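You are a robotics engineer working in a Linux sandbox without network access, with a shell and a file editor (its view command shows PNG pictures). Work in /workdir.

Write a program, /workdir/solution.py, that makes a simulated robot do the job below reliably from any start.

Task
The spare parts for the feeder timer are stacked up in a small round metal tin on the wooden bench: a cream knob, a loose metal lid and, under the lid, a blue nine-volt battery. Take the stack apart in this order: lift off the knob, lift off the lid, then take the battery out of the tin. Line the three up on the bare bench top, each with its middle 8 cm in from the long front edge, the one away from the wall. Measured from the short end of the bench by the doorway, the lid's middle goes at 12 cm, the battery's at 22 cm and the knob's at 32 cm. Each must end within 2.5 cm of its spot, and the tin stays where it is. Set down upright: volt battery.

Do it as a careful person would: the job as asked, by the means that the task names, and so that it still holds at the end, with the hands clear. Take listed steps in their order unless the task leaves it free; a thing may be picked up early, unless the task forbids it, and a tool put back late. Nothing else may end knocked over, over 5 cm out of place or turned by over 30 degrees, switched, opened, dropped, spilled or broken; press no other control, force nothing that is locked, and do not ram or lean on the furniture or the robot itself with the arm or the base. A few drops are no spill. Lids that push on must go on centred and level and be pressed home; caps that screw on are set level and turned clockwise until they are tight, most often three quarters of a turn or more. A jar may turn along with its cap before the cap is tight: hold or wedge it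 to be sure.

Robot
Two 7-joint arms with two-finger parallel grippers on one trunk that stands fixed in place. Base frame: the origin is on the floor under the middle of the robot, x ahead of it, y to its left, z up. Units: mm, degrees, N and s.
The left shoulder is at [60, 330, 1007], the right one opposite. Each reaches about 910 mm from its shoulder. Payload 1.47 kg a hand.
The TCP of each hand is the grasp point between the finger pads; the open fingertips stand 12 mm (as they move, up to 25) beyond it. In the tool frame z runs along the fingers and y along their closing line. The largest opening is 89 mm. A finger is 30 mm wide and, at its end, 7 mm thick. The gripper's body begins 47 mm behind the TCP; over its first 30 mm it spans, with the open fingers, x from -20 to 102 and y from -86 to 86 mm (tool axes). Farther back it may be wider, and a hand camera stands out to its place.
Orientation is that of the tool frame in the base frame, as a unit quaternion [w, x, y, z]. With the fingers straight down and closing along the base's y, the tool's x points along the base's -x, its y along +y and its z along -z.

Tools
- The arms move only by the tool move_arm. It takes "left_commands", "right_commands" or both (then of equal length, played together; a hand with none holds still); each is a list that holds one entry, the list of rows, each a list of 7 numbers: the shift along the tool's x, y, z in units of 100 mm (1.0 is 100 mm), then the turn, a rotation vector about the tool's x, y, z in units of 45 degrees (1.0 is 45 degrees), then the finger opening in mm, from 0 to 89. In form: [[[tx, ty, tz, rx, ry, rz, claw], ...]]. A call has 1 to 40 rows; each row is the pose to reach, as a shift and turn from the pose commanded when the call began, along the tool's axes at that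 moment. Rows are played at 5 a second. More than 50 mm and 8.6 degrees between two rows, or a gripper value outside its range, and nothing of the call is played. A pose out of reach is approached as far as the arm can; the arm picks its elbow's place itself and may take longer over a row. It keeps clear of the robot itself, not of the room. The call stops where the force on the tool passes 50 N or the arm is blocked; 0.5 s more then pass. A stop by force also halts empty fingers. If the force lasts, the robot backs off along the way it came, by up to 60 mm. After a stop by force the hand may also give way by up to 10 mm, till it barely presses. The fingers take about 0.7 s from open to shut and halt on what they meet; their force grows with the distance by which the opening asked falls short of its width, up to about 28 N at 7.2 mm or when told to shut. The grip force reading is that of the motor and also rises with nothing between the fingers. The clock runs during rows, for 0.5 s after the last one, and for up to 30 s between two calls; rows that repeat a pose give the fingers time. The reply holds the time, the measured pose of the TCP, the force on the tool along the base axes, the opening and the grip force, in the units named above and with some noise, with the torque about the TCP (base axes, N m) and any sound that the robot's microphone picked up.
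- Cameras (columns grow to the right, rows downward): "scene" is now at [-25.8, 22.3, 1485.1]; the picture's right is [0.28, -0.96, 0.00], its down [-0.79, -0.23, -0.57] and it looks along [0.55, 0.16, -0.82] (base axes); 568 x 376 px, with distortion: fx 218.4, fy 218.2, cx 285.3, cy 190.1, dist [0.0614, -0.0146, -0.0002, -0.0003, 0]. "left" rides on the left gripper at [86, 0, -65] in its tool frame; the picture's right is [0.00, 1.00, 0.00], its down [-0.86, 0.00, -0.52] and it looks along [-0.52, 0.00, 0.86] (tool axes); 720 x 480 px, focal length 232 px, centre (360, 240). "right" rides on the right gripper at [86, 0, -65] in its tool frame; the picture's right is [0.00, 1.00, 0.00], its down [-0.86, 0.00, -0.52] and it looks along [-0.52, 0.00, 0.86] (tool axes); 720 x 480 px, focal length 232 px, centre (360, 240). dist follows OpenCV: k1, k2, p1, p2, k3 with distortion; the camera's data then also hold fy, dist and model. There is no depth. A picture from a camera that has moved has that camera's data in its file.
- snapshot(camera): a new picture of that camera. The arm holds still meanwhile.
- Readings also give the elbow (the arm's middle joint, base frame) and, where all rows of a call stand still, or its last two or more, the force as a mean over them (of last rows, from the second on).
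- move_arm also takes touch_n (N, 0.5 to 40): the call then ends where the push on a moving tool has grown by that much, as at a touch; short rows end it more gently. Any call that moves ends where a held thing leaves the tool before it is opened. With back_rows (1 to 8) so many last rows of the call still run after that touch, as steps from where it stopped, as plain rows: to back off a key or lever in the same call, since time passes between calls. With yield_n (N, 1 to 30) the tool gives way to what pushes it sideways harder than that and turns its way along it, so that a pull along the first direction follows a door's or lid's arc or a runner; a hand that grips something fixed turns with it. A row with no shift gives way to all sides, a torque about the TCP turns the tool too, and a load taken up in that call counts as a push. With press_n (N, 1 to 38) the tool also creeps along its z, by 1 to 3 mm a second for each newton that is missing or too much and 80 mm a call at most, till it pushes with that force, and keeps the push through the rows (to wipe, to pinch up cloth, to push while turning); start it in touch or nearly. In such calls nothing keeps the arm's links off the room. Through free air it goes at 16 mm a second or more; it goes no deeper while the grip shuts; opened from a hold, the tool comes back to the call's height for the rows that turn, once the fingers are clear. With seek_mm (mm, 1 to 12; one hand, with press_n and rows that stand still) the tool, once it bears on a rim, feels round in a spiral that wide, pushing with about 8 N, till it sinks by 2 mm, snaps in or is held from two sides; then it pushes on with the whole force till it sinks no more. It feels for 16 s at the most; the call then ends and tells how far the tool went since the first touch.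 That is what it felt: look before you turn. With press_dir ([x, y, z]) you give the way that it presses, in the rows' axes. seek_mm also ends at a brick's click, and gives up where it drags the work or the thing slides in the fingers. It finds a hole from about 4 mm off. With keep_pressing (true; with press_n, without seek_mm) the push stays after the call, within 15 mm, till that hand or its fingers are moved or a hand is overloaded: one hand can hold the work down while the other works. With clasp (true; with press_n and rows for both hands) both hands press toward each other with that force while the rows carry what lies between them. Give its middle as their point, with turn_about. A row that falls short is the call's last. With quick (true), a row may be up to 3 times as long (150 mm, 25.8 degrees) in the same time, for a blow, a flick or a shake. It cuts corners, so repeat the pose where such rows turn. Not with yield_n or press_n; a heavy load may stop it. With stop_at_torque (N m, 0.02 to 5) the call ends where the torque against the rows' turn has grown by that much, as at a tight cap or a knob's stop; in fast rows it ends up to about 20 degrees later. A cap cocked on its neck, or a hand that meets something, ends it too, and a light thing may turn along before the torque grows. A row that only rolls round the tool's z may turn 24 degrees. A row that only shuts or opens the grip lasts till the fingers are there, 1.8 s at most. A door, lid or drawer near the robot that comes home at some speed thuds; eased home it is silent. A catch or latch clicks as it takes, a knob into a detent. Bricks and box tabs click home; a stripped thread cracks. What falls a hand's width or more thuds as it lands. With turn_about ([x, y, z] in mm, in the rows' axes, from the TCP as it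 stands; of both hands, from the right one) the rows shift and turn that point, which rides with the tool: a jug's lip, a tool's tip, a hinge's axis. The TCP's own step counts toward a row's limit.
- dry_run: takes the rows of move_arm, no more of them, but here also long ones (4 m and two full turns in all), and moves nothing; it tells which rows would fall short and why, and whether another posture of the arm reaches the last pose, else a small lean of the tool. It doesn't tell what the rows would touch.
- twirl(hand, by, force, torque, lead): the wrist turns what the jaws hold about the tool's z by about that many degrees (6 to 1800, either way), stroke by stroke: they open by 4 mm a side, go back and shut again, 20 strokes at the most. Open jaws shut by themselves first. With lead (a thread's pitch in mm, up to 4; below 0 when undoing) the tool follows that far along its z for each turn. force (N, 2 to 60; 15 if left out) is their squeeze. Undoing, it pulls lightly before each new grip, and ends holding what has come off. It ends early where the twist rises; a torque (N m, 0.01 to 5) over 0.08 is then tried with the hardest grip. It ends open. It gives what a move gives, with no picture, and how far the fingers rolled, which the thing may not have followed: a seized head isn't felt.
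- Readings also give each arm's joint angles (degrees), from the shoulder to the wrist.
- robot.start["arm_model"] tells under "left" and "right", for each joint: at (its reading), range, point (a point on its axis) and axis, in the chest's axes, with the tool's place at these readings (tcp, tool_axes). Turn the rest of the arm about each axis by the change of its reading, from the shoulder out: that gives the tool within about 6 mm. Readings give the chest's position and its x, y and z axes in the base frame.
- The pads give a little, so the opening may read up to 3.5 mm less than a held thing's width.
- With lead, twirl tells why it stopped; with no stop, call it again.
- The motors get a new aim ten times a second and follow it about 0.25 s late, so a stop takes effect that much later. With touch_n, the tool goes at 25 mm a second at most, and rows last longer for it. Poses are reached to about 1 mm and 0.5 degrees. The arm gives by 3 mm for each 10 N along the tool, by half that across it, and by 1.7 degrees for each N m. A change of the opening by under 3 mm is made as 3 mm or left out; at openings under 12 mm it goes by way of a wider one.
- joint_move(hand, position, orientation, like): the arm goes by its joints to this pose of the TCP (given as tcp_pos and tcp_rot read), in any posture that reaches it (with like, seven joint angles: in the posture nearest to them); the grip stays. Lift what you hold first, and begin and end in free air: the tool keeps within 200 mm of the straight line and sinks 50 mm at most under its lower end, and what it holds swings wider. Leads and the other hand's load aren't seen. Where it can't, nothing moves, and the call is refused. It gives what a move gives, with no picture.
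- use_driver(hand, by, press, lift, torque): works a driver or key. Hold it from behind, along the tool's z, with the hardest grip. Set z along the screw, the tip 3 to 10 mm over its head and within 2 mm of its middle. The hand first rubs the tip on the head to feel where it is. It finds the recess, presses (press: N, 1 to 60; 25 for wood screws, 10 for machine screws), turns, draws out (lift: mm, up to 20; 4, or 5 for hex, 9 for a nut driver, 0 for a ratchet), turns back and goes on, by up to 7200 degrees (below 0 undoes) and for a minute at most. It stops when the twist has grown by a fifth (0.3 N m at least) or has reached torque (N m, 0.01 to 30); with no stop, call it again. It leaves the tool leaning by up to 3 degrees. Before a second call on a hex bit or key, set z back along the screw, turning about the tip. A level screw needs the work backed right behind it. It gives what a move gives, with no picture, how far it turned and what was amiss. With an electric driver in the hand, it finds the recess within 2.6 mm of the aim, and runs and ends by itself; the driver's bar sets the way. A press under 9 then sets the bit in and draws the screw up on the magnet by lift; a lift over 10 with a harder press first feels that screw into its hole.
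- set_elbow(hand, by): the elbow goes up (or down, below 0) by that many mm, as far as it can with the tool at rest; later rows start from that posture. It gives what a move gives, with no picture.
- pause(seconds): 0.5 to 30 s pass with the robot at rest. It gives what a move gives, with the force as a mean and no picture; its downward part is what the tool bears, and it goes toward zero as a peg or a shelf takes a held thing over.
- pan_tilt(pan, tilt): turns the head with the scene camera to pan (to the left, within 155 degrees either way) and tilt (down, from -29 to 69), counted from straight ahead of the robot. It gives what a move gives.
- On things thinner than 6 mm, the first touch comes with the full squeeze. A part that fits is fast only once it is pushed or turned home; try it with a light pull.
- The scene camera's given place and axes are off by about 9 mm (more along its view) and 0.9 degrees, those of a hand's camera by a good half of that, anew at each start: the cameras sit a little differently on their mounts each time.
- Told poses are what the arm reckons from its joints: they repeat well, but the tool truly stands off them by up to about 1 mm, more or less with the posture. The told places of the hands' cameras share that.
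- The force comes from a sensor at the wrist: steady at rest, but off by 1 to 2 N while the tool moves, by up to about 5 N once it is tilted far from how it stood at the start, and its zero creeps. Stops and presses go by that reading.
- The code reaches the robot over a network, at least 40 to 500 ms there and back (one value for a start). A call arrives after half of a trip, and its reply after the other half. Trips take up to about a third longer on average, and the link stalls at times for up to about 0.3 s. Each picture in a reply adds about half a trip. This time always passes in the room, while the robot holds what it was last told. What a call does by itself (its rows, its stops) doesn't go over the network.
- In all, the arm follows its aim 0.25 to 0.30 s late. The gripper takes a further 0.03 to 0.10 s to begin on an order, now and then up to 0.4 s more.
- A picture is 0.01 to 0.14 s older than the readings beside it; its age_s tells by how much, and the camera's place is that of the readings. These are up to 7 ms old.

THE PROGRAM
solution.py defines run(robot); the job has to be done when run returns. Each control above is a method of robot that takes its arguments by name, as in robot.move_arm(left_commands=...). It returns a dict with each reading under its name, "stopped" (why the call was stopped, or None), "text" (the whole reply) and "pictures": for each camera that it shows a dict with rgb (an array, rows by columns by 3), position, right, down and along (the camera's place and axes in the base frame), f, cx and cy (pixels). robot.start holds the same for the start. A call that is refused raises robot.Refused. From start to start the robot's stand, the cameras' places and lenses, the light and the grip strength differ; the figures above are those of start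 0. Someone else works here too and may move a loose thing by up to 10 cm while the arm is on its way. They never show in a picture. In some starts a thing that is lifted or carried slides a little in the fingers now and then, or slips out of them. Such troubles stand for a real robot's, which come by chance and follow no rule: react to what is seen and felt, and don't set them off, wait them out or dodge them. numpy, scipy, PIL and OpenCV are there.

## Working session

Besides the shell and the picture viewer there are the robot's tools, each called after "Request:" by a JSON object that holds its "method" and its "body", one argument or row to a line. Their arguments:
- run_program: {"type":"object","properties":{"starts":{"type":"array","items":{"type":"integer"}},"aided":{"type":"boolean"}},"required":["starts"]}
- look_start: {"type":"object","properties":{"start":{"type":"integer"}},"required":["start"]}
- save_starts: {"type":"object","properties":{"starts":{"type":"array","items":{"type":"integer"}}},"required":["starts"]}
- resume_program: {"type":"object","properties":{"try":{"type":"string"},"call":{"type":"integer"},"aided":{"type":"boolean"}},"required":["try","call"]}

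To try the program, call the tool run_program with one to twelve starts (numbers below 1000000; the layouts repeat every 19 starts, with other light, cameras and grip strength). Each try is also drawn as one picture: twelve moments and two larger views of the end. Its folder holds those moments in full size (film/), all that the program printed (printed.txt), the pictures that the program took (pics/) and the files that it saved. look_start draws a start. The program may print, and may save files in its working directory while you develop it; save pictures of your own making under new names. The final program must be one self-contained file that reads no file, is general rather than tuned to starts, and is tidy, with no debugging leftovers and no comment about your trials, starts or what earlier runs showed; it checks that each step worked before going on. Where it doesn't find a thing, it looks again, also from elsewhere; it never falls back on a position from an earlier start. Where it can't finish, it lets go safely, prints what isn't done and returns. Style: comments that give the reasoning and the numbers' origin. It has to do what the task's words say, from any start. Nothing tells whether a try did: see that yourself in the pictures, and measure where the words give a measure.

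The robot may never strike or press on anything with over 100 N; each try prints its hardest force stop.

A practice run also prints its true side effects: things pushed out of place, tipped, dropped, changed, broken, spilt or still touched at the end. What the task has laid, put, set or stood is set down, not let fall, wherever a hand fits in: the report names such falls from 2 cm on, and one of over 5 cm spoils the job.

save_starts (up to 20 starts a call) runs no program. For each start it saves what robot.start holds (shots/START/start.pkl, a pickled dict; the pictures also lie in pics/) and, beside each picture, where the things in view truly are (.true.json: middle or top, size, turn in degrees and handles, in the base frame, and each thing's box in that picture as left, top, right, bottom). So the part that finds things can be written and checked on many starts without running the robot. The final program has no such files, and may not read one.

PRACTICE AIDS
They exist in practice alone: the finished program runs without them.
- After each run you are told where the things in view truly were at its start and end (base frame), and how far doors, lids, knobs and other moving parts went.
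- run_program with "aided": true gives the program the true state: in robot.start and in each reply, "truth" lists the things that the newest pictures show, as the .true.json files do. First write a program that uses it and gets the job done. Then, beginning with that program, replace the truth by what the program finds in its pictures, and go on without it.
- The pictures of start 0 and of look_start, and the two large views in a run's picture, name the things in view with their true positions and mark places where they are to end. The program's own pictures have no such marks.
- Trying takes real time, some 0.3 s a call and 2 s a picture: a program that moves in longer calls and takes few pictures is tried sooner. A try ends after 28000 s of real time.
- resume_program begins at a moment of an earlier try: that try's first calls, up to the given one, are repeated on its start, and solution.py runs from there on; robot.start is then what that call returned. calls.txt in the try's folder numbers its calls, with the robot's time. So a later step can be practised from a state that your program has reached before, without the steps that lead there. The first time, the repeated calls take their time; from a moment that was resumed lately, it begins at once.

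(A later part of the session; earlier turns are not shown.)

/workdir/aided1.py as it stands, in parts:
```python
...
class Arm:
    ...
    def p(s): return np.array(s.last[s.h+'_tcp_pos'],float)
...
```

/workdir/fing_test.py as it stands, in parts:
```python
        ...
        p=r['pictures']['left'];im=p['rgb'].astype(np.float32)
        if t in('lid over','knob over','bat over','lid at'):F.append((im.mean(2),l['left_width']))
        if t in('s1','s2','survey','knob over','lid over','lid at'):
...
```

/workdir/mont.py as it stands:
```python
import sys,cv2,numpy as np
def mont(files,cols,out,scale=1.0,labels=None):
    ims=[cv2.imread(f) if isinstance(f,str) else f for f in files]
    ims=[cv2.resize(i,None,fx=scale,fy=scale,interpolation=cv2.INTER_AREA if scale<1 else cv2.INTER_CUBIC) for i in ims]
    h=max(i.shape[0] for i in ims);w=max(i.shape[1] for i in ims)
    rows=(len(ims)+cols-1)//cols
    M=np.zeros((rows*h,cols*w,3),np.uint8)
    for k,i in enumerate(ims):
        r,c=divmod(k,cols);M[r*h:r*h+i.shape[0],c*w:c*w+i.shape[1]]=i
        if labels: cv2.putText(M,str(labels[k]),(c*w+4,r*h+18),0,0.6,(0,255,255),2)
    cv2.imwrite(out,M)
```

View /workdir/v/a.png

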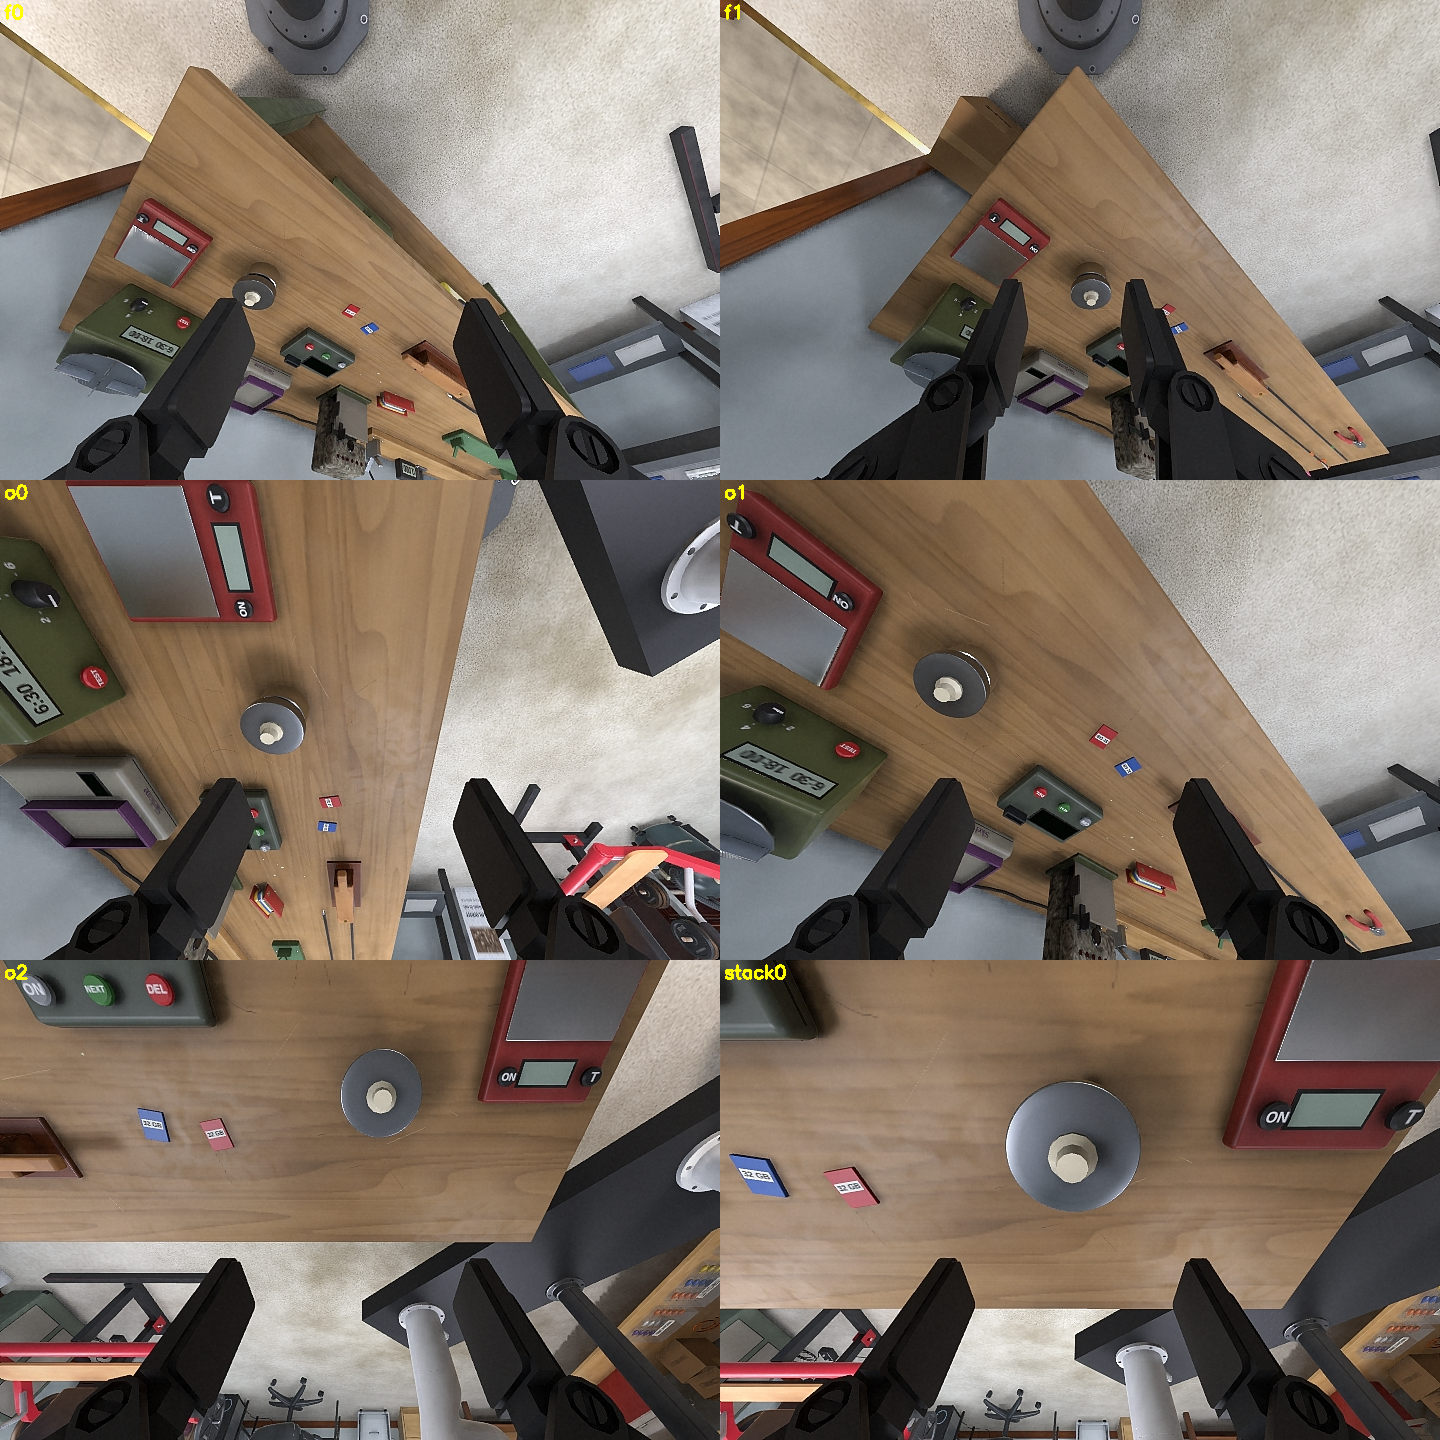

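```bash
cd /workdir && cat > /tmp/a.py <<'E'
import pickle,sys,numpy as np
sys.path.insert(0,'/workdir')
from mont import mont
N={'knob':'cream guitar knob','lid':'split shot tin lid','bat':'blue nine volt battery','tin':'split shot tin'}
ims=[];lab=[]
for s in (14,15,16,17,18,19,21,23):
    log=pickle.load(open(f'runs/005_start{s}/log.pkl','rb'))
    D={t:r for t,r,l in log}
    for t,key in(('bat0','bat'),('bat2','bat'),('knob0','knob'),('knob2','knob')):
        r=D[t];p=r['pictures']['left'];T={t['name']:t for t in r['truth']}
        if N[key] not in T: ims.append(np.zeros((120,120,3),np.uint8));lab.append('');continue
        q=np.array([p['right'],p['down'],p['along']])@(np.array(T[N[key]]['centre'])-p['position']);x,y=(q[:2]/q[2]*232+[360,240]).astype(int)
        x=np.clip(x,60,660);y=np.clip(y,60,420)
        ims.append(p['rgb'][y-60:y+60,x-60:x+60,::-1].copy());lab.append(f'{s}{t}')
mont(ims,8,'v/a.png',1.7,lab)
E
python /tmp/a.py; grep -n -B3 -A3 "left the tool" runs/005_start16/trace.txt | cut -c1-260; cat runs/005_start16/printed.txt | head
```

```text
36-go [552.  -14.  938.1] err [-0.1  0.3 -0.2] ang 0.08 w 29.9 0.2 F [0.1, 0.0, 0.3] t 58.7 []
37-go [552.  -14.  938.1] err [-0.2  0.3 -0.3] ang 0.14 w 16.7 28.0 F [-0.2, 0.1, 0.5] t 60.6 []
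38-go [552.  -14.  958.1] err [-0.9  0.4 -0.7] ang 0.14 w 17.2 0.4 F [0.3, -0.2, 0.1] t 61.6 []
39:go [552.  -14.  958.1] err [-0.1  0.1 -0.2] ang 5.28 w 0.0 21.0 F [0.1, -0.2, 0.1] t 62.4 ['stopped in row 1 (left hand): the held thing left the tool; the commanded pose is now the measured one']
40-SNAP held [('knob', [507.0, 177.0, 889.0], 51.0, 111), ('lid', [451.0, -17.0, 886.0], 72.0, 0), ('bat', [548.0, -22.0, 906.0], 58.0, 0), ('tin', [552.0, -14.0, 895.0], 45.0, 0)]
41-go [551.9 -13.9 957.9] err [0.  0.1 0. ] ang 0.11 w 36.7 0.1 F [0.2, -0.3, 0.2] t 65.1 []
42-go [551.9 -13.9 995. ] err [ 0.  -0.5  0.3] ang 0.0 w 36.7 0.0 F [0.1, -0.2, 0.4] t 66.4 []
62.4 stopped in row 1 (left hand): the held thing left the tool; the commanded pose is now the measured one
[('knob', [507.0, 177.0, 889.0], 111), ('lid', [451.0, -17.0, 886.0], 0), ('bat', [548.0, -22.0, 906.0], 0), ('tin', [552.0, -14.0, 895.0], 0)]
```

View /workdir/v/a.png

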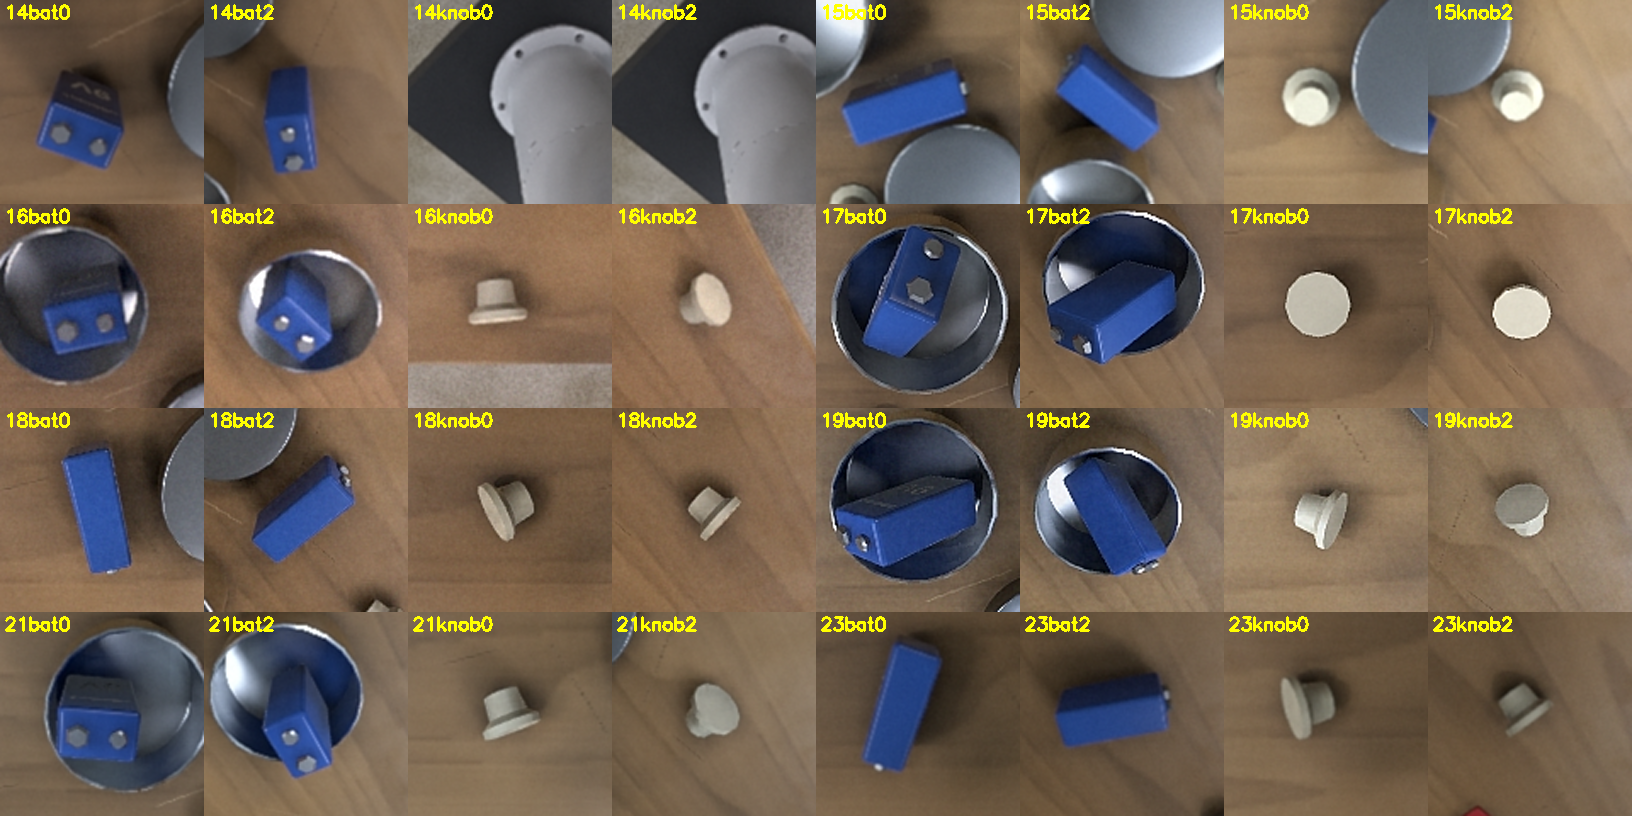

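```bash
mkdir -p /workdir/src && cd /workdir && cat > src/p1_head.py <<'E'
"""Take the stack in the tin apart and line its three parts up on the bench.

The left arm does the work and its hand camera does the looking. The program
finds the bench's corner, then for knob, lid and battery in turn fits a model of
the part to pictures from several sides, picks it up, sets it down by touch and
looks again. A part that is not upright on its spot is simply picked up anew from
wherever it is seen, which covers slips, drops and things moved by someone else.

Lengths are in mm, angles in degrees, forces in N, all in the robot's base frame.
"""
import itertools
from dataclasses import dataclass

import cv2
import numpy as np
from scipy.optimize import least_squares
from scipy.spatial.transform import Rotation

UP = np.array([0.0, 0.0, 1.0])


class GiveUp(Exception):
    """The job cannot go on; the message says why."""


def unit(vectors):
    return vectors / (np.linalg.norm(vectors, axis=-1, keepdims=True) + 1e-9)


def ramp(values, low, high):
    """0 below low, 1 above high, straight in between."""
    return np.clip((values - low) / (high - low), 0, 1)


def turn(axes, angles):
    """Rotation matrices from Euler angles (capital axes ride with the body)."""
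    return Rotation.from_euler(axes, angles, degrees=True).as_matrix()


def heading(yaw):
    return turn("Z", yaw)[:, 0]


def hand_down(yaw):
    """Tool axes with the fingers straight down; the camera looks toward yaw."""
    return turn("ZY", [yaw, 180])


def lattice(*axes):
    """All combinations of the given coordinates, as an array of points."""
    return np.stack(np.meshgrid(*axes, indexing="ij"), -1).astype(float)


E
cat > src/p2_gripper.py <<'E'
# ---------------------------------------------------------------- the gripper

def tip_reach(opening):
    """How far the fingertips stand beyond the TCP.

    The fingers swing on links: 12 mm when open and 25 when shut by the robot's
    description, with the values between measured on the gripper.
    """
    return float(np.interp(opening, [17, 36, 50, 66, 78, 89], [25, 24.4, 22.9, 19.6, 16.2, 12.3]))


def finger_boxes(opening):
    """(low corner, high corner) in tool axes of each finger's plate, carrier and links.

    The plate is the described 30 by 7 mm; the rest is measured in the hand
    camera's picture and rounded up.
    """
    half, tip = opening / 2, tip_reach(opening)
    sections = [(15, 7, tip - 20, tip), (17, 15, tip - 45, tip - 20), (20, 45, -47, tip - 42)]
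    return [((-wide, side * half, back), (wide, side * (half + thick), front))
            for side in (-1, 1) for wide, thick, back, front in sections]


E
cat > src/p3_view.py <<'E'
# ----------------------------------------------------------------- the camera

def sample(image, pixels):
    """The image at fractional pixels (rows of them); NaN outside the picture."""
    return cv2.remap(image, pixels.astype(np.float32), None, cv2.INTER_LINEAR,
                     borderValue=(np.nan,) * 4)


class View:
    """A picture of the hand camera, with the hand's pose and opening at that time."""

    def __init__(self, picture, tcp, tool, opening):
        self.tcp, self.tool, self.opening = tcp, tool, opening
        self.told_position = np.array(picture["position"], float)
        told = np.array([picture["right"], picture["down"], picture["along"]]).T
        self.told_axes = Rotation.from_matrix(told).as_matrix()
        self.focal = picture["f"]
        # The given centre counts from the picture's edge, OpenCV from the first pixel's middle.
        self.centre = np.array([picture["cx"], picture["cy"]]) - 0.5
        self.remount(np.zeros(6))

        # Logarithms make colour ratios independent of light and shade; the added
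        # 6 grey levels keep the grain in dark places from counting as colour.
        rgb = cv2.GaussianBlur(picture["rgb"].astype(np.float32), (0, 0), 0.7)
        red, green, blue = np.log(rgb + 6).transpose(2, 0, 1)
        self.light = green
        self.colour = np.dstack([green, blue - red, 2 * green - red - blue])  # light, blueness, greenness

    def remount(self, error):
        """Correct the told camera pose by a shift and a turn in the camera's own axes."""
        self.position = self.told_position + self.told_axes @ error[:3]
        self.axes = self.told_axes @ Rotation.from_rotvec(error[3:], degrees=True).as_matrix()

    def project(self, points):
        local = (points - self.position) @ self.axes
        return local[..., :2] / np.maximum(local[..., 2:], 1) * self.focal + self.centre

    def project_tool(self, points):
        return self.project(self.tcp + points @ self.tool.T)

    def hide_fingers(self):
        """Blank out the fingers, so that they count neither for nor against anything."""
        mask = np.zeros(self.light.shape, np.uint8)
        for low, high in finger_boxes(self.opening):
            corners = self.project_tool(lattice(*zip(low, high)).reshape(-1, 3))
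            cv2.fillConvexPoly(mask, cv2.convexHull(corners.astype(np.int32)), 1)
        self.colour[cv2.dilate(mask, np.ones((9, 9), np.uint8)) > 0] = np.nan


def finger_outline(opening):
    """Points on the fingers' outline as the hand camera sees it, and the same points
    moved a little off the finger, in tool axes (measured on the gripper)."""
    half, end = opening / 2 + 0.12, tip_reach(opening) - 3.37
    edges = [((16.35, half + 6.75, end - 17), (16.35, half + 6.75, end - 2), 10, (0, 1, 0)),  # back
             ((16.35, half + 3.3, end), (16.35, half + 5.75, end), 4, (0, 0, 1)),  # tip
             ((9, half, end + 1.21), (-9, half, end + 1.21), 10, (0, -1, 0)),  # pad's end
             ((-14.1, half, end - 7), (-14.1, half, end - 27), 10, (0, -1, 0))]  # pad's far side
    points = np.vstack([np.linspace(a, b, n) for a, b, n, _ in edges])
    along = np.vstack([np.tile(unit(np.subtract(b, a)), (n, 1)) for a, b, n, _ in edges])
    outward = np.vstack([np.tile(out, (n, 1)) for _, _, n, out in edges])
    return [np.vstack([a, a * [1, -1, 1]]) for a in (points, along, outward)]


def measure_mount(views):
    """How the camera sits on its mount, from the black fingers in its pictures.

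    The told pose is off by several mm, but the fingers' place relative to the TCP
    is known, so lining up their outline ties the camera to the TCP to about 1 mm.
    """
    outlines = [finger_outline(view.opening) for view in views]
    normals = []
    for view, (points, along, outward) in zip(views, outlines):
        pixels = view.project_tool(points)
        normal = unit(view.project_tool(points + 0.1 * along) - pixels)[:, ::-1] * [1, -1]
        side = np.sum((view.project_tool(points + 0.1 * outward) - pixels) * normal, 1)
        normals.append(normal * np.sign(side)[:, None])

    # Coarse: the shift, within twice the described error, with the best dark-to-light step.
    shifts = lattice(*[np.arange(-12, 13)] * 3).reshape(-1, 3)
    contrast = 0
    for view, (points, _, _), normal in zip(views, outlines, normals):
        pixels = view.project_tool(points - (shifts @ view.told_axes.T @ view.tool)[:, None])
        light = cv2.GaussianBlur(view.light, (0, 0), 1.3)
        contrast += np.mean(sample(light, pixels + 2 * normal) - sample(light, pixels - 2 * normal), 1)
    error = np.r_[shifts[np.nanargmax(contrast)], 0, 0, 0]

    def outline_pixels(trial):
        for view in views:
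            view.remount(trial)
        return [view.project_tool(outline[0]) for view, outline in zip(views, outlines)]

    def misfit(trial, found):
        gaps = [np.sum((p - q) * n, 1) for p, q, n in zip(outline_pixels(trial), found, normals)]
        return np.concatenate(gaps + [trial[3:]])  # the turn is known to be small: 1 degree = 1 px

    # Fine: find each point's edge to a fraction of a pixel and fit shift and turn.
    for reach in (4, 2):
        steps, found = np.arange(-reach, reach + 0.01, 0.125), []
        for view, pixels, normal in zip(views, outline_pixels(error), normals):
            line = pixels[:, None] + normal[:, None] * steps[:, None]
            grey, gap = np.exp(view.light), 0.75 * normal[:, None]
            rise = sample(grey, line + gap) - sample(grey, line - gap)
            found.append(pixels + normal * steps[rise.argmax(1), None])
        error = least_squares(misfit, error, args=(found,), loss="cauchy", f_scale=0.3).x
    return error


E
cat > data.py <<'E'
import pickle,numpy as np,sys,glob,importlib.util,os
from scipy.spatial.transform import Rotation as Ro
src=''.join(open(f).read() for f in sorted(glob.glob('/workdir/src/p*.py')))
open('/workdir/built.py','w').write(src)
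import built as S
N={'knob':'cream guitar knob','lid':'split shot tin lid','bat':'blue nine volt battery','tin':'split shot tin'}
def view(r,l): return S.View(r['pictures']['left'],np.array(l['left_tcp_pos']),Ro.from_quat(l['left_tcp_rot'],scalar_first=True).as_matrix(),l['left_width'])
def load(s):
    log=pickle.load(open(f'/workdir/runs/{"004" if s<14 else "005"}_start{s}/log.pkl','rb'))
    V={t:view(r,l) for t,r,l in log}; T={t:{x['name']:x for x in r['truth']} for t,r,l in log}
    m=S.measure_mount([V[t] for t in (('f0','f1') if s>=14 else ('s0','knob over'))])
    for (t,r,l) in log: v=V[t]; v.remount(m); v.hide_fingers(); v.rgb=r['pictures']['left']['rgb']
    b=[t for t in T.values() if 'archery bench' in t][0]['archery bench'];u=np.array([1,1,0])/2**.5;v=np.array([1,-1,0])/2**.5
    return V,T,m,np.array(b['top'])-800*u-320*v
E
cat > /tmp/a.py <<'E'
import sys,time;sys.path.insert(0,'/workdir')
from data import *
from mont import mont
for s in range(14,26):
    t=time.time();V,T,m,c=load(s)
    u=np.array([1,1,0])/2**.5;v=np.array([1,-1,0])/2**.5
    G=S.lattice(np.arange(20,400,5),np.arange(20,130,5));W=c+G[...,:1]*u+G[...,1:]*v;O=c+G[...,:1]*u-(G[...,1:]+40)*v
    print(s,m.round(1),round(time.time()-t,1),*[np.nanmedian(S.sample(V[k].colour,V[k].project(X)),(0,1)).round(2) for k,X in(('f0',W),('f1',W),('o1',W),('stack0',W),('f1',O))])
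ims=[]
for k in('f0','f1','bat over','held'):
    i=V[k].rgb[...,::-1].copy();i[np.isnan(V[k].colour[...,0]),2]=160;ims.append(i)
mont(ims,2,'v/a.png',.7)
E
python /tmp/a.py
```

```text
14 [ 7.4 -4.   1.2  0.1 -0.2  0.5] 0.4 [ 4.69 -0.56  0.08] [ 4.71 -0.46  0.04] [ 4.67 -0.53  0.07] [ 4.6  -0.46  0.03] [ 5.03 -0.06  0.01]
15 [ 6.9  2.1  0.6 -0.2 -0.3  0.1] 0.4 [ 4.97 -0.5   0.14] [ 4.96 -0.44  0.11] [ 4.95 -0.47  0.12] [ 4.99 -0.4   0.08] [ 5.22 -0.03  0.04]
16 [ 7.7  0.4 -0.8 -0.9 -1.   0.3] 0.3 [ 4.76 -0.6   0.04] [ 4.89 -0.51  0.01] [ 4.83 -0.56  0.02] [ 4.88 -0.44 -0.02] [ 5.24 -0.1  -0.02]
17 [ 2.2 -0.8 12.  -0.6  0.8 -0.3] 0.2 [ 4.89 -0.54  0.09] [ 4.82 -0.44  0.05] [ 4.78 -0.51  0.07] [ 4.86 -0.43  0.04] [ 5.25 -0.04  0.01]
18 [ 6.   1.6  2.6  0.2 -1.6 -0.1] 0.2 [ 4.87 -0.59  0.09] [ 4.79 -0.53  0.06] [ 4.78 -0.55  0.07] [ 4.79 -0.48  0.03] [ 5.14 -0.09  0.01]
19 [ 4.8 -2.8  1.3 -0.8 -0.7  0.2] 0.3 [ 4.78 -0.46  0.1 ] [ 4.84 -0.37  0.06] [ 4.89 -0.43  0.07] [ 4.86 -0.37  0.05] [5.19 0.03 0.01]
20 [ 1.9 -0.2 -2.9  1.   0.1  0.1] 0.2 [ 4.64 -0.53  0.12] [ 4.76 -0.43  0.09] [ 4.74 -0.48  0.11] [ 4.79 -0.39  0.06] [ 5.03 -0.02  0.04]
21 [-1.3 -1.3  3.  -0.3  1.6 -0.8] 0.2 [ 4.83 -0.46  0.11] [ 4.86 -0.38  0.07] [ 4.82 -0.43  0.09] [ 4.78 -0.36  0.06] [5.36 0.03 0.03]
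22 [ 4.3 -1.   3.  -0.8  0.2 -0.3] 0.2 [ 4.72 -0.54  0.14] [ 4.75 -0.49  0.11] [ 4.75 -0.5   0.12] [ 4.83 -0.4   0.08] [ 5.04 -0.01  0.05]
23 [ 5.5  3.5  4.5 -0.1  0.1  0.2] 0.3 [ 4.63 -0.54  0.13] [ 4.74 -0.47  0.1 ] [ 4.52 -0.51  0.1 ] [ 4.58 -0.46  0.08] [ 5.13 -0.03  0.03]
24 [11.6 -2.1 10.8 -0.5 -1.7  0.4] 0.2 [ 4.84 -0.53  0.12] [ 4.86 -0.46  0.08] [ 4.83 -0.5   0.1 ] [ 4.86 -0.41  0.06] [ 5.24 -0.07  0.04]
25 [-0.9  6.2 -0.4 -0.2  0.7 -0.4] 0.3 [ 4.93 -0.63  0.15] [ 4.96 -0.55  0.11] [ 4.93 -0.6   0.13] [ 4.87 -0.52  0.09] [ 5.24 -0.13  0.04]
```

View /workdir/v/a.png

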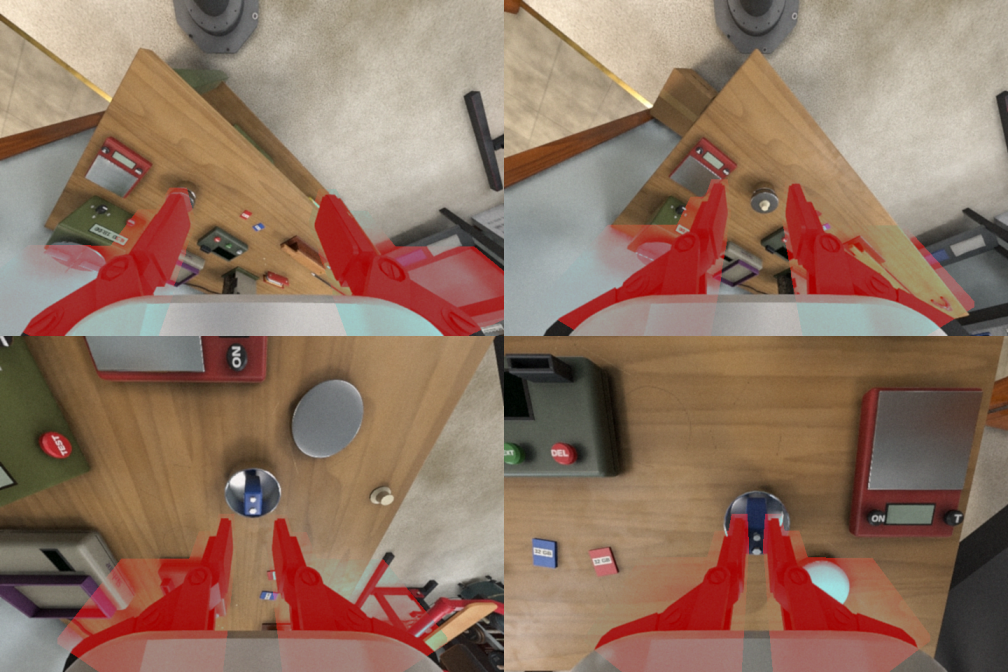

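```bash
cd /workdir && python - <<'E'
s=open('src/p3_view.py').read()
s=s.replace('''        for low, high in finger_boxes(self.opening):
            corners''','''        for low, high in finger_boxes(self.opening) + [PALM]:
            corners''').replace('np.arange(-12, 13)','np.arange(-16, 17)').replace("within twice the described error","within three times the described error")
s=s.replace('''"""Blank out the fingers, so that they count neither''','''"""Blank out the gripper, so that it counts neither''')
open('src/p3_view.py','w').write(s)
s=open('src/p2_gripper.py').read()
s=s.replace('''def tip_reach''','''PALM = ((-20, -86, -52), (30, 86, -47))  # the part of the body that the hand camera can see


def tip_reach''',1)
open('src/p2_gripper.py','w').write(s)
E
cat > src/p4_bench.py <<'E'
# ------------------------------------------------------------------ the bench

def plan_of(view, image, points):
    """The picture redrawn on a lattice of points, which takes out the perspective."""
    return sample(image, view.project(points))


def mean_of_seen(stack):
    """Mean over the first axis that skips NaN; NaN where nothing was seen."""
    seen = np.isfinite(stack).sum(0)
    return np.where(seen > 0, np.nansum(stack, 0) / np.maximum(seen, 1), np.nan)


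def bench_height(views, heights, spacing):
    """The level at which the wood's grain in all pictures falls together."""
    points = lattice(np.arange(150, 950, spacing), np.arange(-450, 450, spacing), [0])[:, :, 0]
    agreement = []
    for height in heights:
        grains = []
        for view in views:
            plan = plan_of(view, view.colour, points + height * UP)
            light = np.nan_to_num(plan[..., 0])
            grain = cv2.GaussianBlur(light, (0, 0), 0.7) - cv2.GaussianBlur(light, (0, 0), 2)
            brown = cv2.erode(np.uint8(plan[..., 1] < -0.25), np.ones((7, 7), np.uint8))
            grains.append(np.tanh(grain / 0.02) * brown)
        agreement.append(np.sum(np.sum(grains, 0) ** 2 - np.sum(np.square(grains), 0)))
    return float(heights[np.argmax(agreement)])


@dataclass
class Bench:
    corner: np.ndarray  # where the front edge meets the near short end, on the top
    along: np.ndarray  # the way along the front edge, away from that end
    inward: np.ndarray  # the way from the front edge to the wall

    @property
    def height(self):
        return self.corner[2]

    def point(self, along, inward, up=0.0):
        return self.corner + along * self.along + inward * self.inward + up * UP

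    def area(self, spacing, margin=0):
        """A lattice on the part of the top that the arm works on."""
        steps = lattice(np.arange(margin, 560, spacing), np.arange(margin, 420, spacing))
        return self.corner + steps @ np.array([self.along, self.inward])


def find_bench(views, height):
    """The corner and edges of the bench top, or None if the pictures do not show them."""
    spacing = 3
    points = lattice(np.arange(50, 1400, spacing), np.arange(-900, 900, spacing), [height])[:, :, 0]
    # Wood has a blueness of about -0.5, floor and wall about 0; the scale stops at
    # both ends, so that only steps between wood and something else are left.
    browns = [ramp(-plan_of(view, view.colour, points)[..., 1], 0.1, 0.5) for view in views]
    slopes = np.array([np.dstack(np.gradient(cv2.GaussianBlur(b, (0, 0), 0.7))) for b in browns])
    # Edges of the shelf below or of things on top fall elsewhere in each picture and
    # fade in the mean; the top's own edges add up.
    slope = np.nan_to_num(mean_of_seen(slopes))
    steep = np.linalg.norm(slope, axis=2) > 0.02
    places, slope = points[steep][:, :2], slope[steep]
    if len(places) == 0:
        return None

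    def best_edge(yaws, robot_outside):
        """Of the lines with wood on the side toward yaw: (length seen, yaw, offset)."""
        found = []
        for yaw in yaws:
            normal = heading(yaw)[:2]
            bins = ((places @ normal + 1800) / spacing).astype(int)
            length = np.convolve(np.bincount(bins, slope @ normal, 1201), [1, 1, 1], "same") * spacing
            offsets = (np.arange(len(length)) + 0.5) * spacing - 1800
            length[robot_outside & (offsets < 0)] = 0
            found.append((length.max(), yaw, offsets[length.argmax()]))
        return max(found)

    # The edge toward the wall has the robot on its wood side, so it cannot be taken.
    first = best_edge(np.arange(-90, 90, 0.25), True)
    second = best_edge([first[1] - 90, first[1] + 90], False)
    # The front edge is the longer one. The short end that is in reach is the one by
    # the doorway; the other lies more than a metre further along.
    front, end = sorted([first, second], reverse=True)
    if front[0] < 300 or end[0] < 100:
        return None
    inward, along = heading(front[1]), heading(end[1])
    return Bench(front[2] * inward + end[2] * along + height * UP, along, inward)


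E
cat > /tmp/a.py <<'E'
import sys,time;sys.path.insert(0,'/workdir')
from data import *
for s in range(14,26):
    V,T,m,c=load(s);t=time.time()
    A=[V['f0'],V['f1']];B=A+[V['o0'],V['o1'],V['o2']]
    z=S.bench_height(A,np.arange(600,1080,4),4);t1=time.time()-t
    b=S.find_bench(A,z);t2=time.time()-t
    z2=S.bench_height(B,z+np.arange(-15,15,1),2);b2=S.find_bench(B,z2);b3=S.find_bench(B,880)
    f=lambda b:((b.corner-c).round(1),round(np.degrees(np.arctan2(b.along[1],b.along[0])),2),round(np.degrees(np.arctan2(b.inward[1],b.inward[0])))) if b else None
    print(s,*f(b),*f(b2),*f(b3),round(t1,1),round(t2,1),round(time.time()-t,1))
E
python /tmp/a.py
```

```text
Traceback (most recent call last):
  File "/tmp/a.py", line 4, in <module>
    V,T,m,c=load(s);t=time.time()
            ~~~~^^^
  File "/workdir/data.py", line 11, in load
    m=S.measure_mount([V[t] for t in (('f0','f1') if s>=14 else ('s0','knob over'))])
  File "/workdir/built.py", line 163, in measure_mount
    contrast += np.mean(sample(light, pixels + 2 * normal) - sample(light, pixels - 2 * normal), 1)
                        ~~~~~~^^^^^^^^^^^^^^^^^^^^^^^^^^^^
  File "/workdir/built.py", line 84, in sample
    return cv2.remap(image, pixels.astype(np.float32), None, cv2.INTER_LINEAR,
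           ~~~~~~~~~^^^^^^^^^^^^^^^^^^^^^^^^^^^^^^^^^^^^^^^^^^^^^^^^^^^^^^^^^^
cv2.error: OpenCV(4.12.0) /io/opencv/modules/imgproc/src/imgwarp.cpp:1713: error: (-215:Assertion failed) dst.cols < SHRT_MAX && dst.rows < SHRT_MAX && src.cols < SHRT_MAX && src.rows < SHRT_MAX in function 'remap'
```

```bash
cd /workdir && sed -i 's/np.arange(-16, 17)/np.arange(-15, 16)/' src/p3_view.py && python /tmp/a.py
```

```text
14 [1.2 1.3 0. ] 44.75 -45 [3.4 3.4 1. ] 44.75 -45 [3.4 3.4 0. ] 44.75 -45 0.5 0.7 2.3
15 [-4.2  6.5  0. ] -45.25 45 [1.9 5.8 6. ] -45.75 44 [2.  2.9 0. ] -45.5 44 0.4 0.5 1.9
16 [ 4.1 -5.   4. ] 44.5 -46 [ 6.2 -2.9 11. ] 44.5 -46 [1.8 0.3 0. ] 44.25 -46 0.5 0.6 2.0
17 [ 5.5 11.   4. ] -45.0 45 [9.7 2.1 6. ] 45.75 -44 [5.5 2.1 0. ] 45.75 -44 0.4 0.5 2.0
18 [-6.7  4.5  0. ] -46.0 44 [-0.4  2.3  5. ] 44.0 -46 [-2.5  0.2  0. ] 44.0 -46 0.4 0.5 1.9
19 [-4.   0.4  4. ] -45.0 45 [  6.6 -10.2   9. ] -45.0 45 [-1.8  4.9  0. ] -46.0 44 0.5 0.6 2.1
20 [-2.   3.6  0. ] 45.0 -45 [-4.1  1.5 -5. ] 45.0 -45 [-2.   3.6  0. ] 45.0 -45 0.4 0.5 2.0Traceback (most recent call last):
  File "/tmp/a.py", line 10, in <module>
    print(s,*f(b),*f(b2),*f(b3),round(t1,1),round(t2,1),round(time.time()-t,1))
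    ~~~~~^^^^^^^^^^^^^^^^^^^^^^^^^^^^^^^^^^^^^^^^^^^^^^^^^^^^^^^^^^^^^^^^^^^^^^
TypeError: Value after * must be an iterable, not NoneType
```

```bash
cd /workdir && cat > /tmp/a.py <<'E'
import sys,time;sys.path.insert(0,'/workdir')
from data import *
import cv2
from scipy.optimize import least_squares
a=np.radians(np.arange(0,360,8));U=np.stack([np.cos(a),np.sin(a),0*a],-1)
def edges(v,k,reach):
    p=v.project(k+U*32.75);n=S.unit(v.project(k+U*33.75)-p);st=np.arange(-reach,reach,.125)
    im=v.rgb.astype(np.float32);b=cv2.GaussianBlur(im[...,2]-.75*im[...,0],(0,0),.7);L=p[:,None]+n[:,None]*st[:,None]
    g=S.sample(b,L-.75*n[:,None])-S.sample(b,L+.75*n[:,None]);return p+n*st[np.nan_to_num(g).argmax(1),None],n
for s in range(14,26):
    V,T,m,c=load(s);u=np.array([1,1,0])/2**.5;v=np.array([1,-1,0])/2**.5
    k=np.array(T['f1'][N['tin']]['centre']);k=np.r_[657.6-35.355*round((657.6-k[0])/35.355),21.2-35.355*round((21.2-k[1])/35.355),931.8]
    W=[V[t] for t in('f1','o0','o1','o2','stack0','stack1','stack2','lid over')];x=m.copy()
    for reach in(7,3):
        for w in W:w.remount(x)
        E=[edges(w,k,reach) for w in W]
        def res(x):
            for w in W:w.remount(x)
            return np.concatenate([np.sum((w.project(k+U*32.75)-q)*n,1) for w,(q,n) in zip(W,E)]+[x[3:]])
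        x=least_squares(res,x,loss='cauchy',f_scale=.4).x
    w=V['f0']
    print(s,((w.told_position-w.tcp)@w.tool).round(1),V['f0'].opening,V['f1'].opening,'fing',m.round(1),'lid',x.round(1),np.median(abs(res(x))).round(2))
E
python /tmp/a.py
```

```text
14 [ 87.3  -1.2 -65.2] 88.8 45.1 fing [ 7.4 -4.   1.2  0.1 -0.2  0.5] lid [ 7.  -4.8  1.2 -0.1 -0.1  0.8] 0.41
15 [ 87.5  -1.2 -65.3] 88.8 45.2 fing [ 6.9  2.1  0.6 -0.2 -0.3  0.1] lid [ 5.5  2.  -0.1  0.   0.2 -0.2] 0.38
16 [ 86.9  -1.1 -64.8] 88.9 44.9 fing [ 7.7  0.4 -0.8 -0.9 -1.   0.3] lid [ 6.1  2.  -1.2 -0.  -0.2 -0. ] 0.33
17 [ 87.6  -1.3 -65.2] 88.9 45.2 fing [ 2.2 -0.8 12.  -0.6  0.8 -0.3] lid [ 4.  -0.3 11.6  0.  -0.  -0.1] 0.26
18 [ 87.4  -1.4 -65. ] 88.8 44.9 fing [ 6.   1.6  2.6  0.2 -1.6 -0.1] lid [ 3.2  2.3  2.6  0.5 -0.5 -0.8] 0.3
19 [ 87.3  -1.2 -65. ] 88.8 45.1 fing [ 4.8 -2.8  1.3 -0.8 -0.7  0.2] lid [ 2.6 -2.6  0.6 -0.4  0.1 -0.3] 0.4
20 [ 87.   -1.2 -65. ] 88.8 44.8 fing [ 1.9 -0.2 -2.9  1.   0.1  0.1] lid [ 2.4 -1.1 -2.   0.4 -0.1 -0.2] 0.29
21 [ 86.8  -1.3 -65.1] 88.8 44.8 fing [-1.3 -1.3  3.  -0.3  1.6 -0.8] lid [ 1.5  0.4  3.5  0.2  0.4 -0.7] 0.37
22 [ 87.2  -1.2 -65.3] 88.8 45.1 fing [ 4.3 -1.   3.  -0.8  0.2 -0.3] lid [ 4.9  0.6  2.2  0.1 -0.  -0.2] 0.29
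23 [ 87.6  -1.2 -65.1] 88.8 45.2 fing [ 5.5  3.5  4.5 -0.1  0.1  0.2] lid [ 5.5  1.5  4.6 -0.5  0.   0.5] 0.5
24 [ 87.2  -0.8 -65.5] 88.8 45.2 fing [11.6 -2.1 10.8 -0.5 -1.7  0.4] lid [ 8.8 -2.7 10.  -0.3 -0.3  0.4] 0.47
25 [ 87.8  -1.3 -64.9] 88.7 44.7 fing [-0.9  6.2 -0.4 -0.2  0.7 -0.4] lid [ 0.   7.8 -0.9  0.4  0.2 -0.4] 0.31
```

```bash
cd /workdir && python - <<'E'
s=open('src/p3_view.py').read()
a=s.index('class View:');b=s.index('    def project(self')
s=s[:a]+'''class View:
    """A picture of the hand camera, with the hand's pose and opening at that time."""

    def __init__(self, picture, tcp, tool, opening):
        self.tcp, self.tool, self.opening = tcp, tool, opening
        self.position = np.array(picture["position"], float)
        axes = np.array([picture["right"], picture["down"], picture["along"]]).T
        self.axes = Rotation.from_matrix(axes).as_matrix()
        self.focal = picture["f"]
        # The given centre counts from the picture's edge, OpenCV from the first pixel's middle.
        self.centre = np.array([picture["cx"], picture["cy"]]) - 0.5

        # Logarithms make colour ratios independent of light and shade; the added
        # 6 grey levels keep the grain in dark places from counting as colour.
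        rgb = cv2.GaussianBlur(picture["rgb"].astype(np.float32), (0, 0), 0.7)
        red, green, blue = np.log(rgb + 6).transpose(2, 0, 1)
        self.light = green
        self.colour = np.dstack([green, blue - red, 2 * green - red - blue])  # light, blueness, greenness

'''+s[b:]
a=s.index('    def hide_fingers');b=s.index('        mask = np.zeros')
s=s[:a]+'''    def correct(self, mount_error):
        """Put the camera where it truly is and blank out the gripper, so that it
        counts neither for nor against anything."""
        self.position = self.position + self.tool @ mount_error
'''+s[b:]
a=s.index('def finger_outline')
s=s[:a]+'''def finger_outline(opening):
    """Points on the fingers' outline as the hand camera sees it, the outline's way
    there and the way off the finger, in tool axes (measured on the gripper)."""
    half, end = opening / 2 + 0.12, tip_reach(opening) - 3.37
    edges = [((16.35, half + 6.75, end - 17), (16.35, half + 6.75, end - 2), 10, (0, 1, 0)),  # back
             ((16.35, half + 3.3, end), (16.35, half + 5.75, end), 4, (0, 0, 1)),  # tip
             ((9, half, end + 1.21), (-9, half, end + 1.21), 10, (0, -1, 0)),  # pad's end
             ((-14.1, half, end - 7), (-14.1, half, end - 27), 10, (0, -1, 0))]  # pad's far side
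    points = np.vstack([np.linspace(a, b, n) for a, b, n, _ in edges])
    along = np.vstack([np.tile(unit(np.subtract(b, a)), (n, 1)) for a, b, n, _ in edges])
    outward = np.vstack([np.tile(out, (n, 1)) for _, _, n, out in edges])
    return [np.vstack([a, a * [1, -1, 1]]) for a in (points, along, outward)]


def measure_mount(views):
    """How far the camera sits off its told place, in tool axes.

    It is off by 5 mm or so, but the black fingers show in its pictures and their
    place is known, so lining up their outline ties the camera to the TCP to about
    1 mm. The mount's small turn acts much like a shift at a hand's width from the
    lens, and is taken up in it.
    """
    outlines = []
    for view in views:
        points, along, outward = finger_outline(view.opening)
        pixels = view.project_tool(points)
        normals = unit(view.project_tool(points + 0.1 * along) - pixels)[:, ::-1] * [1, -1]
        side = np.sum((view.project_tool(points + 0.1 * outward) - pixels) * normals, 1)
        outlines.append((view, points, normals * np.sign(side)[:, None]))

    # Coarse: of the shifts up to three times that error, the one with the best dark-to-light step.
    shifts = lattice(*[np.arange(-15, 16)] * 3).reshape(-1, 3)
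    contrast = 0
    for view, points, normals in outlines:
        pixels = view.project_tool(points - shifts[:, None])
        light = cv2.GaussianBlur(view.light, (0, 0), 1.3)
        contrast += np.mean(sample(light, pixels + 2 * normals) - sample(light, pixels - 2 * normals), 1)
    error = shifts[np.nanargmax(contrast)]

    def misfit(shift, edges):
        return np.concatenate([np.sum((view.project_tool(points - shift) - edge) * normals, 1)
                               for (view, points, normals), edge in zip(outlines, edges)])

    # Fine: find each point's edge to a fraction of a pixel, and fit the shift to those.
    for reach in (4, 2):
        steps, edges = np.arange(-reach, reach + 0.01, 0.125), []
        for view, points, normals in outlines:
            pixels = view.project_tool(points - error)
            line = pixels[:, None] + normals[:, None] * steps[:, None]
            grey, gap = np.exp(view.light), 0.75 * normals[:, None]
            rise = sample(grey, line + gap) - sample(grey, line - gap)
            edges.append(pixels + normals * steps[rise.argmax(1), None])
        error = least_squares(misfit, error, args=(edges,), loss="cauchy", f_scale=0.5).x
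    return error


'''
open('src/p3_view.py','w').write(s)
s=open('data.py').read().replace('v.remount(m); v.hide_fingers()','v.correct(m)');open('data.py','w').write(s)
E
cat > /tmp/a.py <<'E'
import sys,time;sys.path.insert(0,'/workdir')
from data import *
import cv2
from scipy.optimize import least_squares
a=np.radians(np.arange(0,360,8));U=np.stack([np.cos(a),np.sin(a),0*a],-1)
def edges(v,k,reach):
    p=v.project(k+U*32.75);n=S.unit(v.project(k+U*33.75)-p);st=np.arange(-reach,reach,.125)
    im=v.rgb.astype(np.float32);b=cv2.GaussianBlur(im[...,2]-.75*im[...,0],(0,0),.7);L=p[:,None]+n[:,None]*st[:,None]
    g=S.sample(b,L-.75*n[:,None])-S.sample(b,L+.75*n[:,None]);return p+n*st[np.nan_to_num(g).argmax(1),None],n
for s in range(14,26):
    V,T,m,c=load(s);u=np.array([1,1,0])/2**.5;v=np.array([1,-1,0])/2**.5
    k=np.array(T['f1'][N['tin']]['centre']);k=np.r_[657.6-35.355*round((657.6-k[0])/35.355),21.2-35.355*round((21.2-k[1])/35.355),931.8]
    out=[]
    for ts in (('o0','o1','o2'),('stack0','stack1','stack2'),('lid over',)):
        W=[V[t] for t in ts];E=[edges(w,k,5) for w in W]
        res=lambda x:np.concatenate([np.sum((w.project(k+x+U*32.75)-q)*n,1) for w,(q,n) in zip(W,E)])
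        out.append(least_squares(res,np.zeros(3),loss='cauchy',f_scale=.4).x.round(1))
    A=[V['f0'],V['f1']];B=A+[V['o0'],V['o1'],V['o2']]
    z=S.bench_height(A,np.arange(600,1080,4),4);z2=S.bench_height(B,z+np.arange(-15,15,1),2)
    print(s,m.round(1),*out,z,z2)
E
python /tmp/a.py
```

```text
14 [2.9 6.6 3.2] [1.1 1.  0.9] [0.9 0.5 0.3] [0.5 0.8 0.2] 884.0 882.0
15 [-2.4  6.3 -0.9] [-0.8  0.7  1.5] [-0.5  0.3  0.8] [0.2 0.4 0.6] 880.0 884.0
16 [-0.7  5.3 -2.7] [ 0.   0.2 -0.3] [ 0.  -0.2  0.3] [-0.5 -0.7  0.9] 880.0 881.0
17 [-6.1  4.   9.8] [-0.2  0.3  0.7] [-0.1  0.3  0.6] [0.6 0.6 0.2] 880.0 882.0
18 [-2.4  3.1  0.6] [-0.1  2.  -1.3] [-1.6  0.4  1.1] [-0.4  0.9  1.2] 876.0 883.0
19 [0.8 3.2 1.3] [-0.5 -0.  -0.4] [-0.5  0.2  0.8] [ 0.2  0.7 -0.2] 880.0 880.0
20 [ 2.8  2.1 -0.8] [-0.6  0.2  1.2] [-0.2 -0.3  0.4] [ 0.4  0.2 -0. ] 884.0 884.0
21 [-0.6  2.6  2.6] [-0.6 -1.3 -0.1] [-0.7 -0.9 -0.3] [-0.4 -1.1 -0.3] 880.0 881.0
22 [-1.6  4.9  2. ] [-0.1  0.5 -0.6] [-0.1  0.2 -0.2] [-0.   0.2 -0.1] 880.0 882.0
23 [-5.5  5.4  1.9] [-0.1  0.6  0.7] [0.4 0.7 1.2] [0.4 0.3 0.8] 880.0 879.0
24 [-4.1  7.9  9.3] [ 0.7  0.8 -1. ] [1.  0.6 0. ] [ 0.8  1.  -0.2] 880.0 880.0
25 [-5.3  0.8 -4. ] [-0.7  0.5  0.5] [-0.4 -0.1 -0.1] [-0.1 -0.1 -0.2] 880.0 884.0
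```

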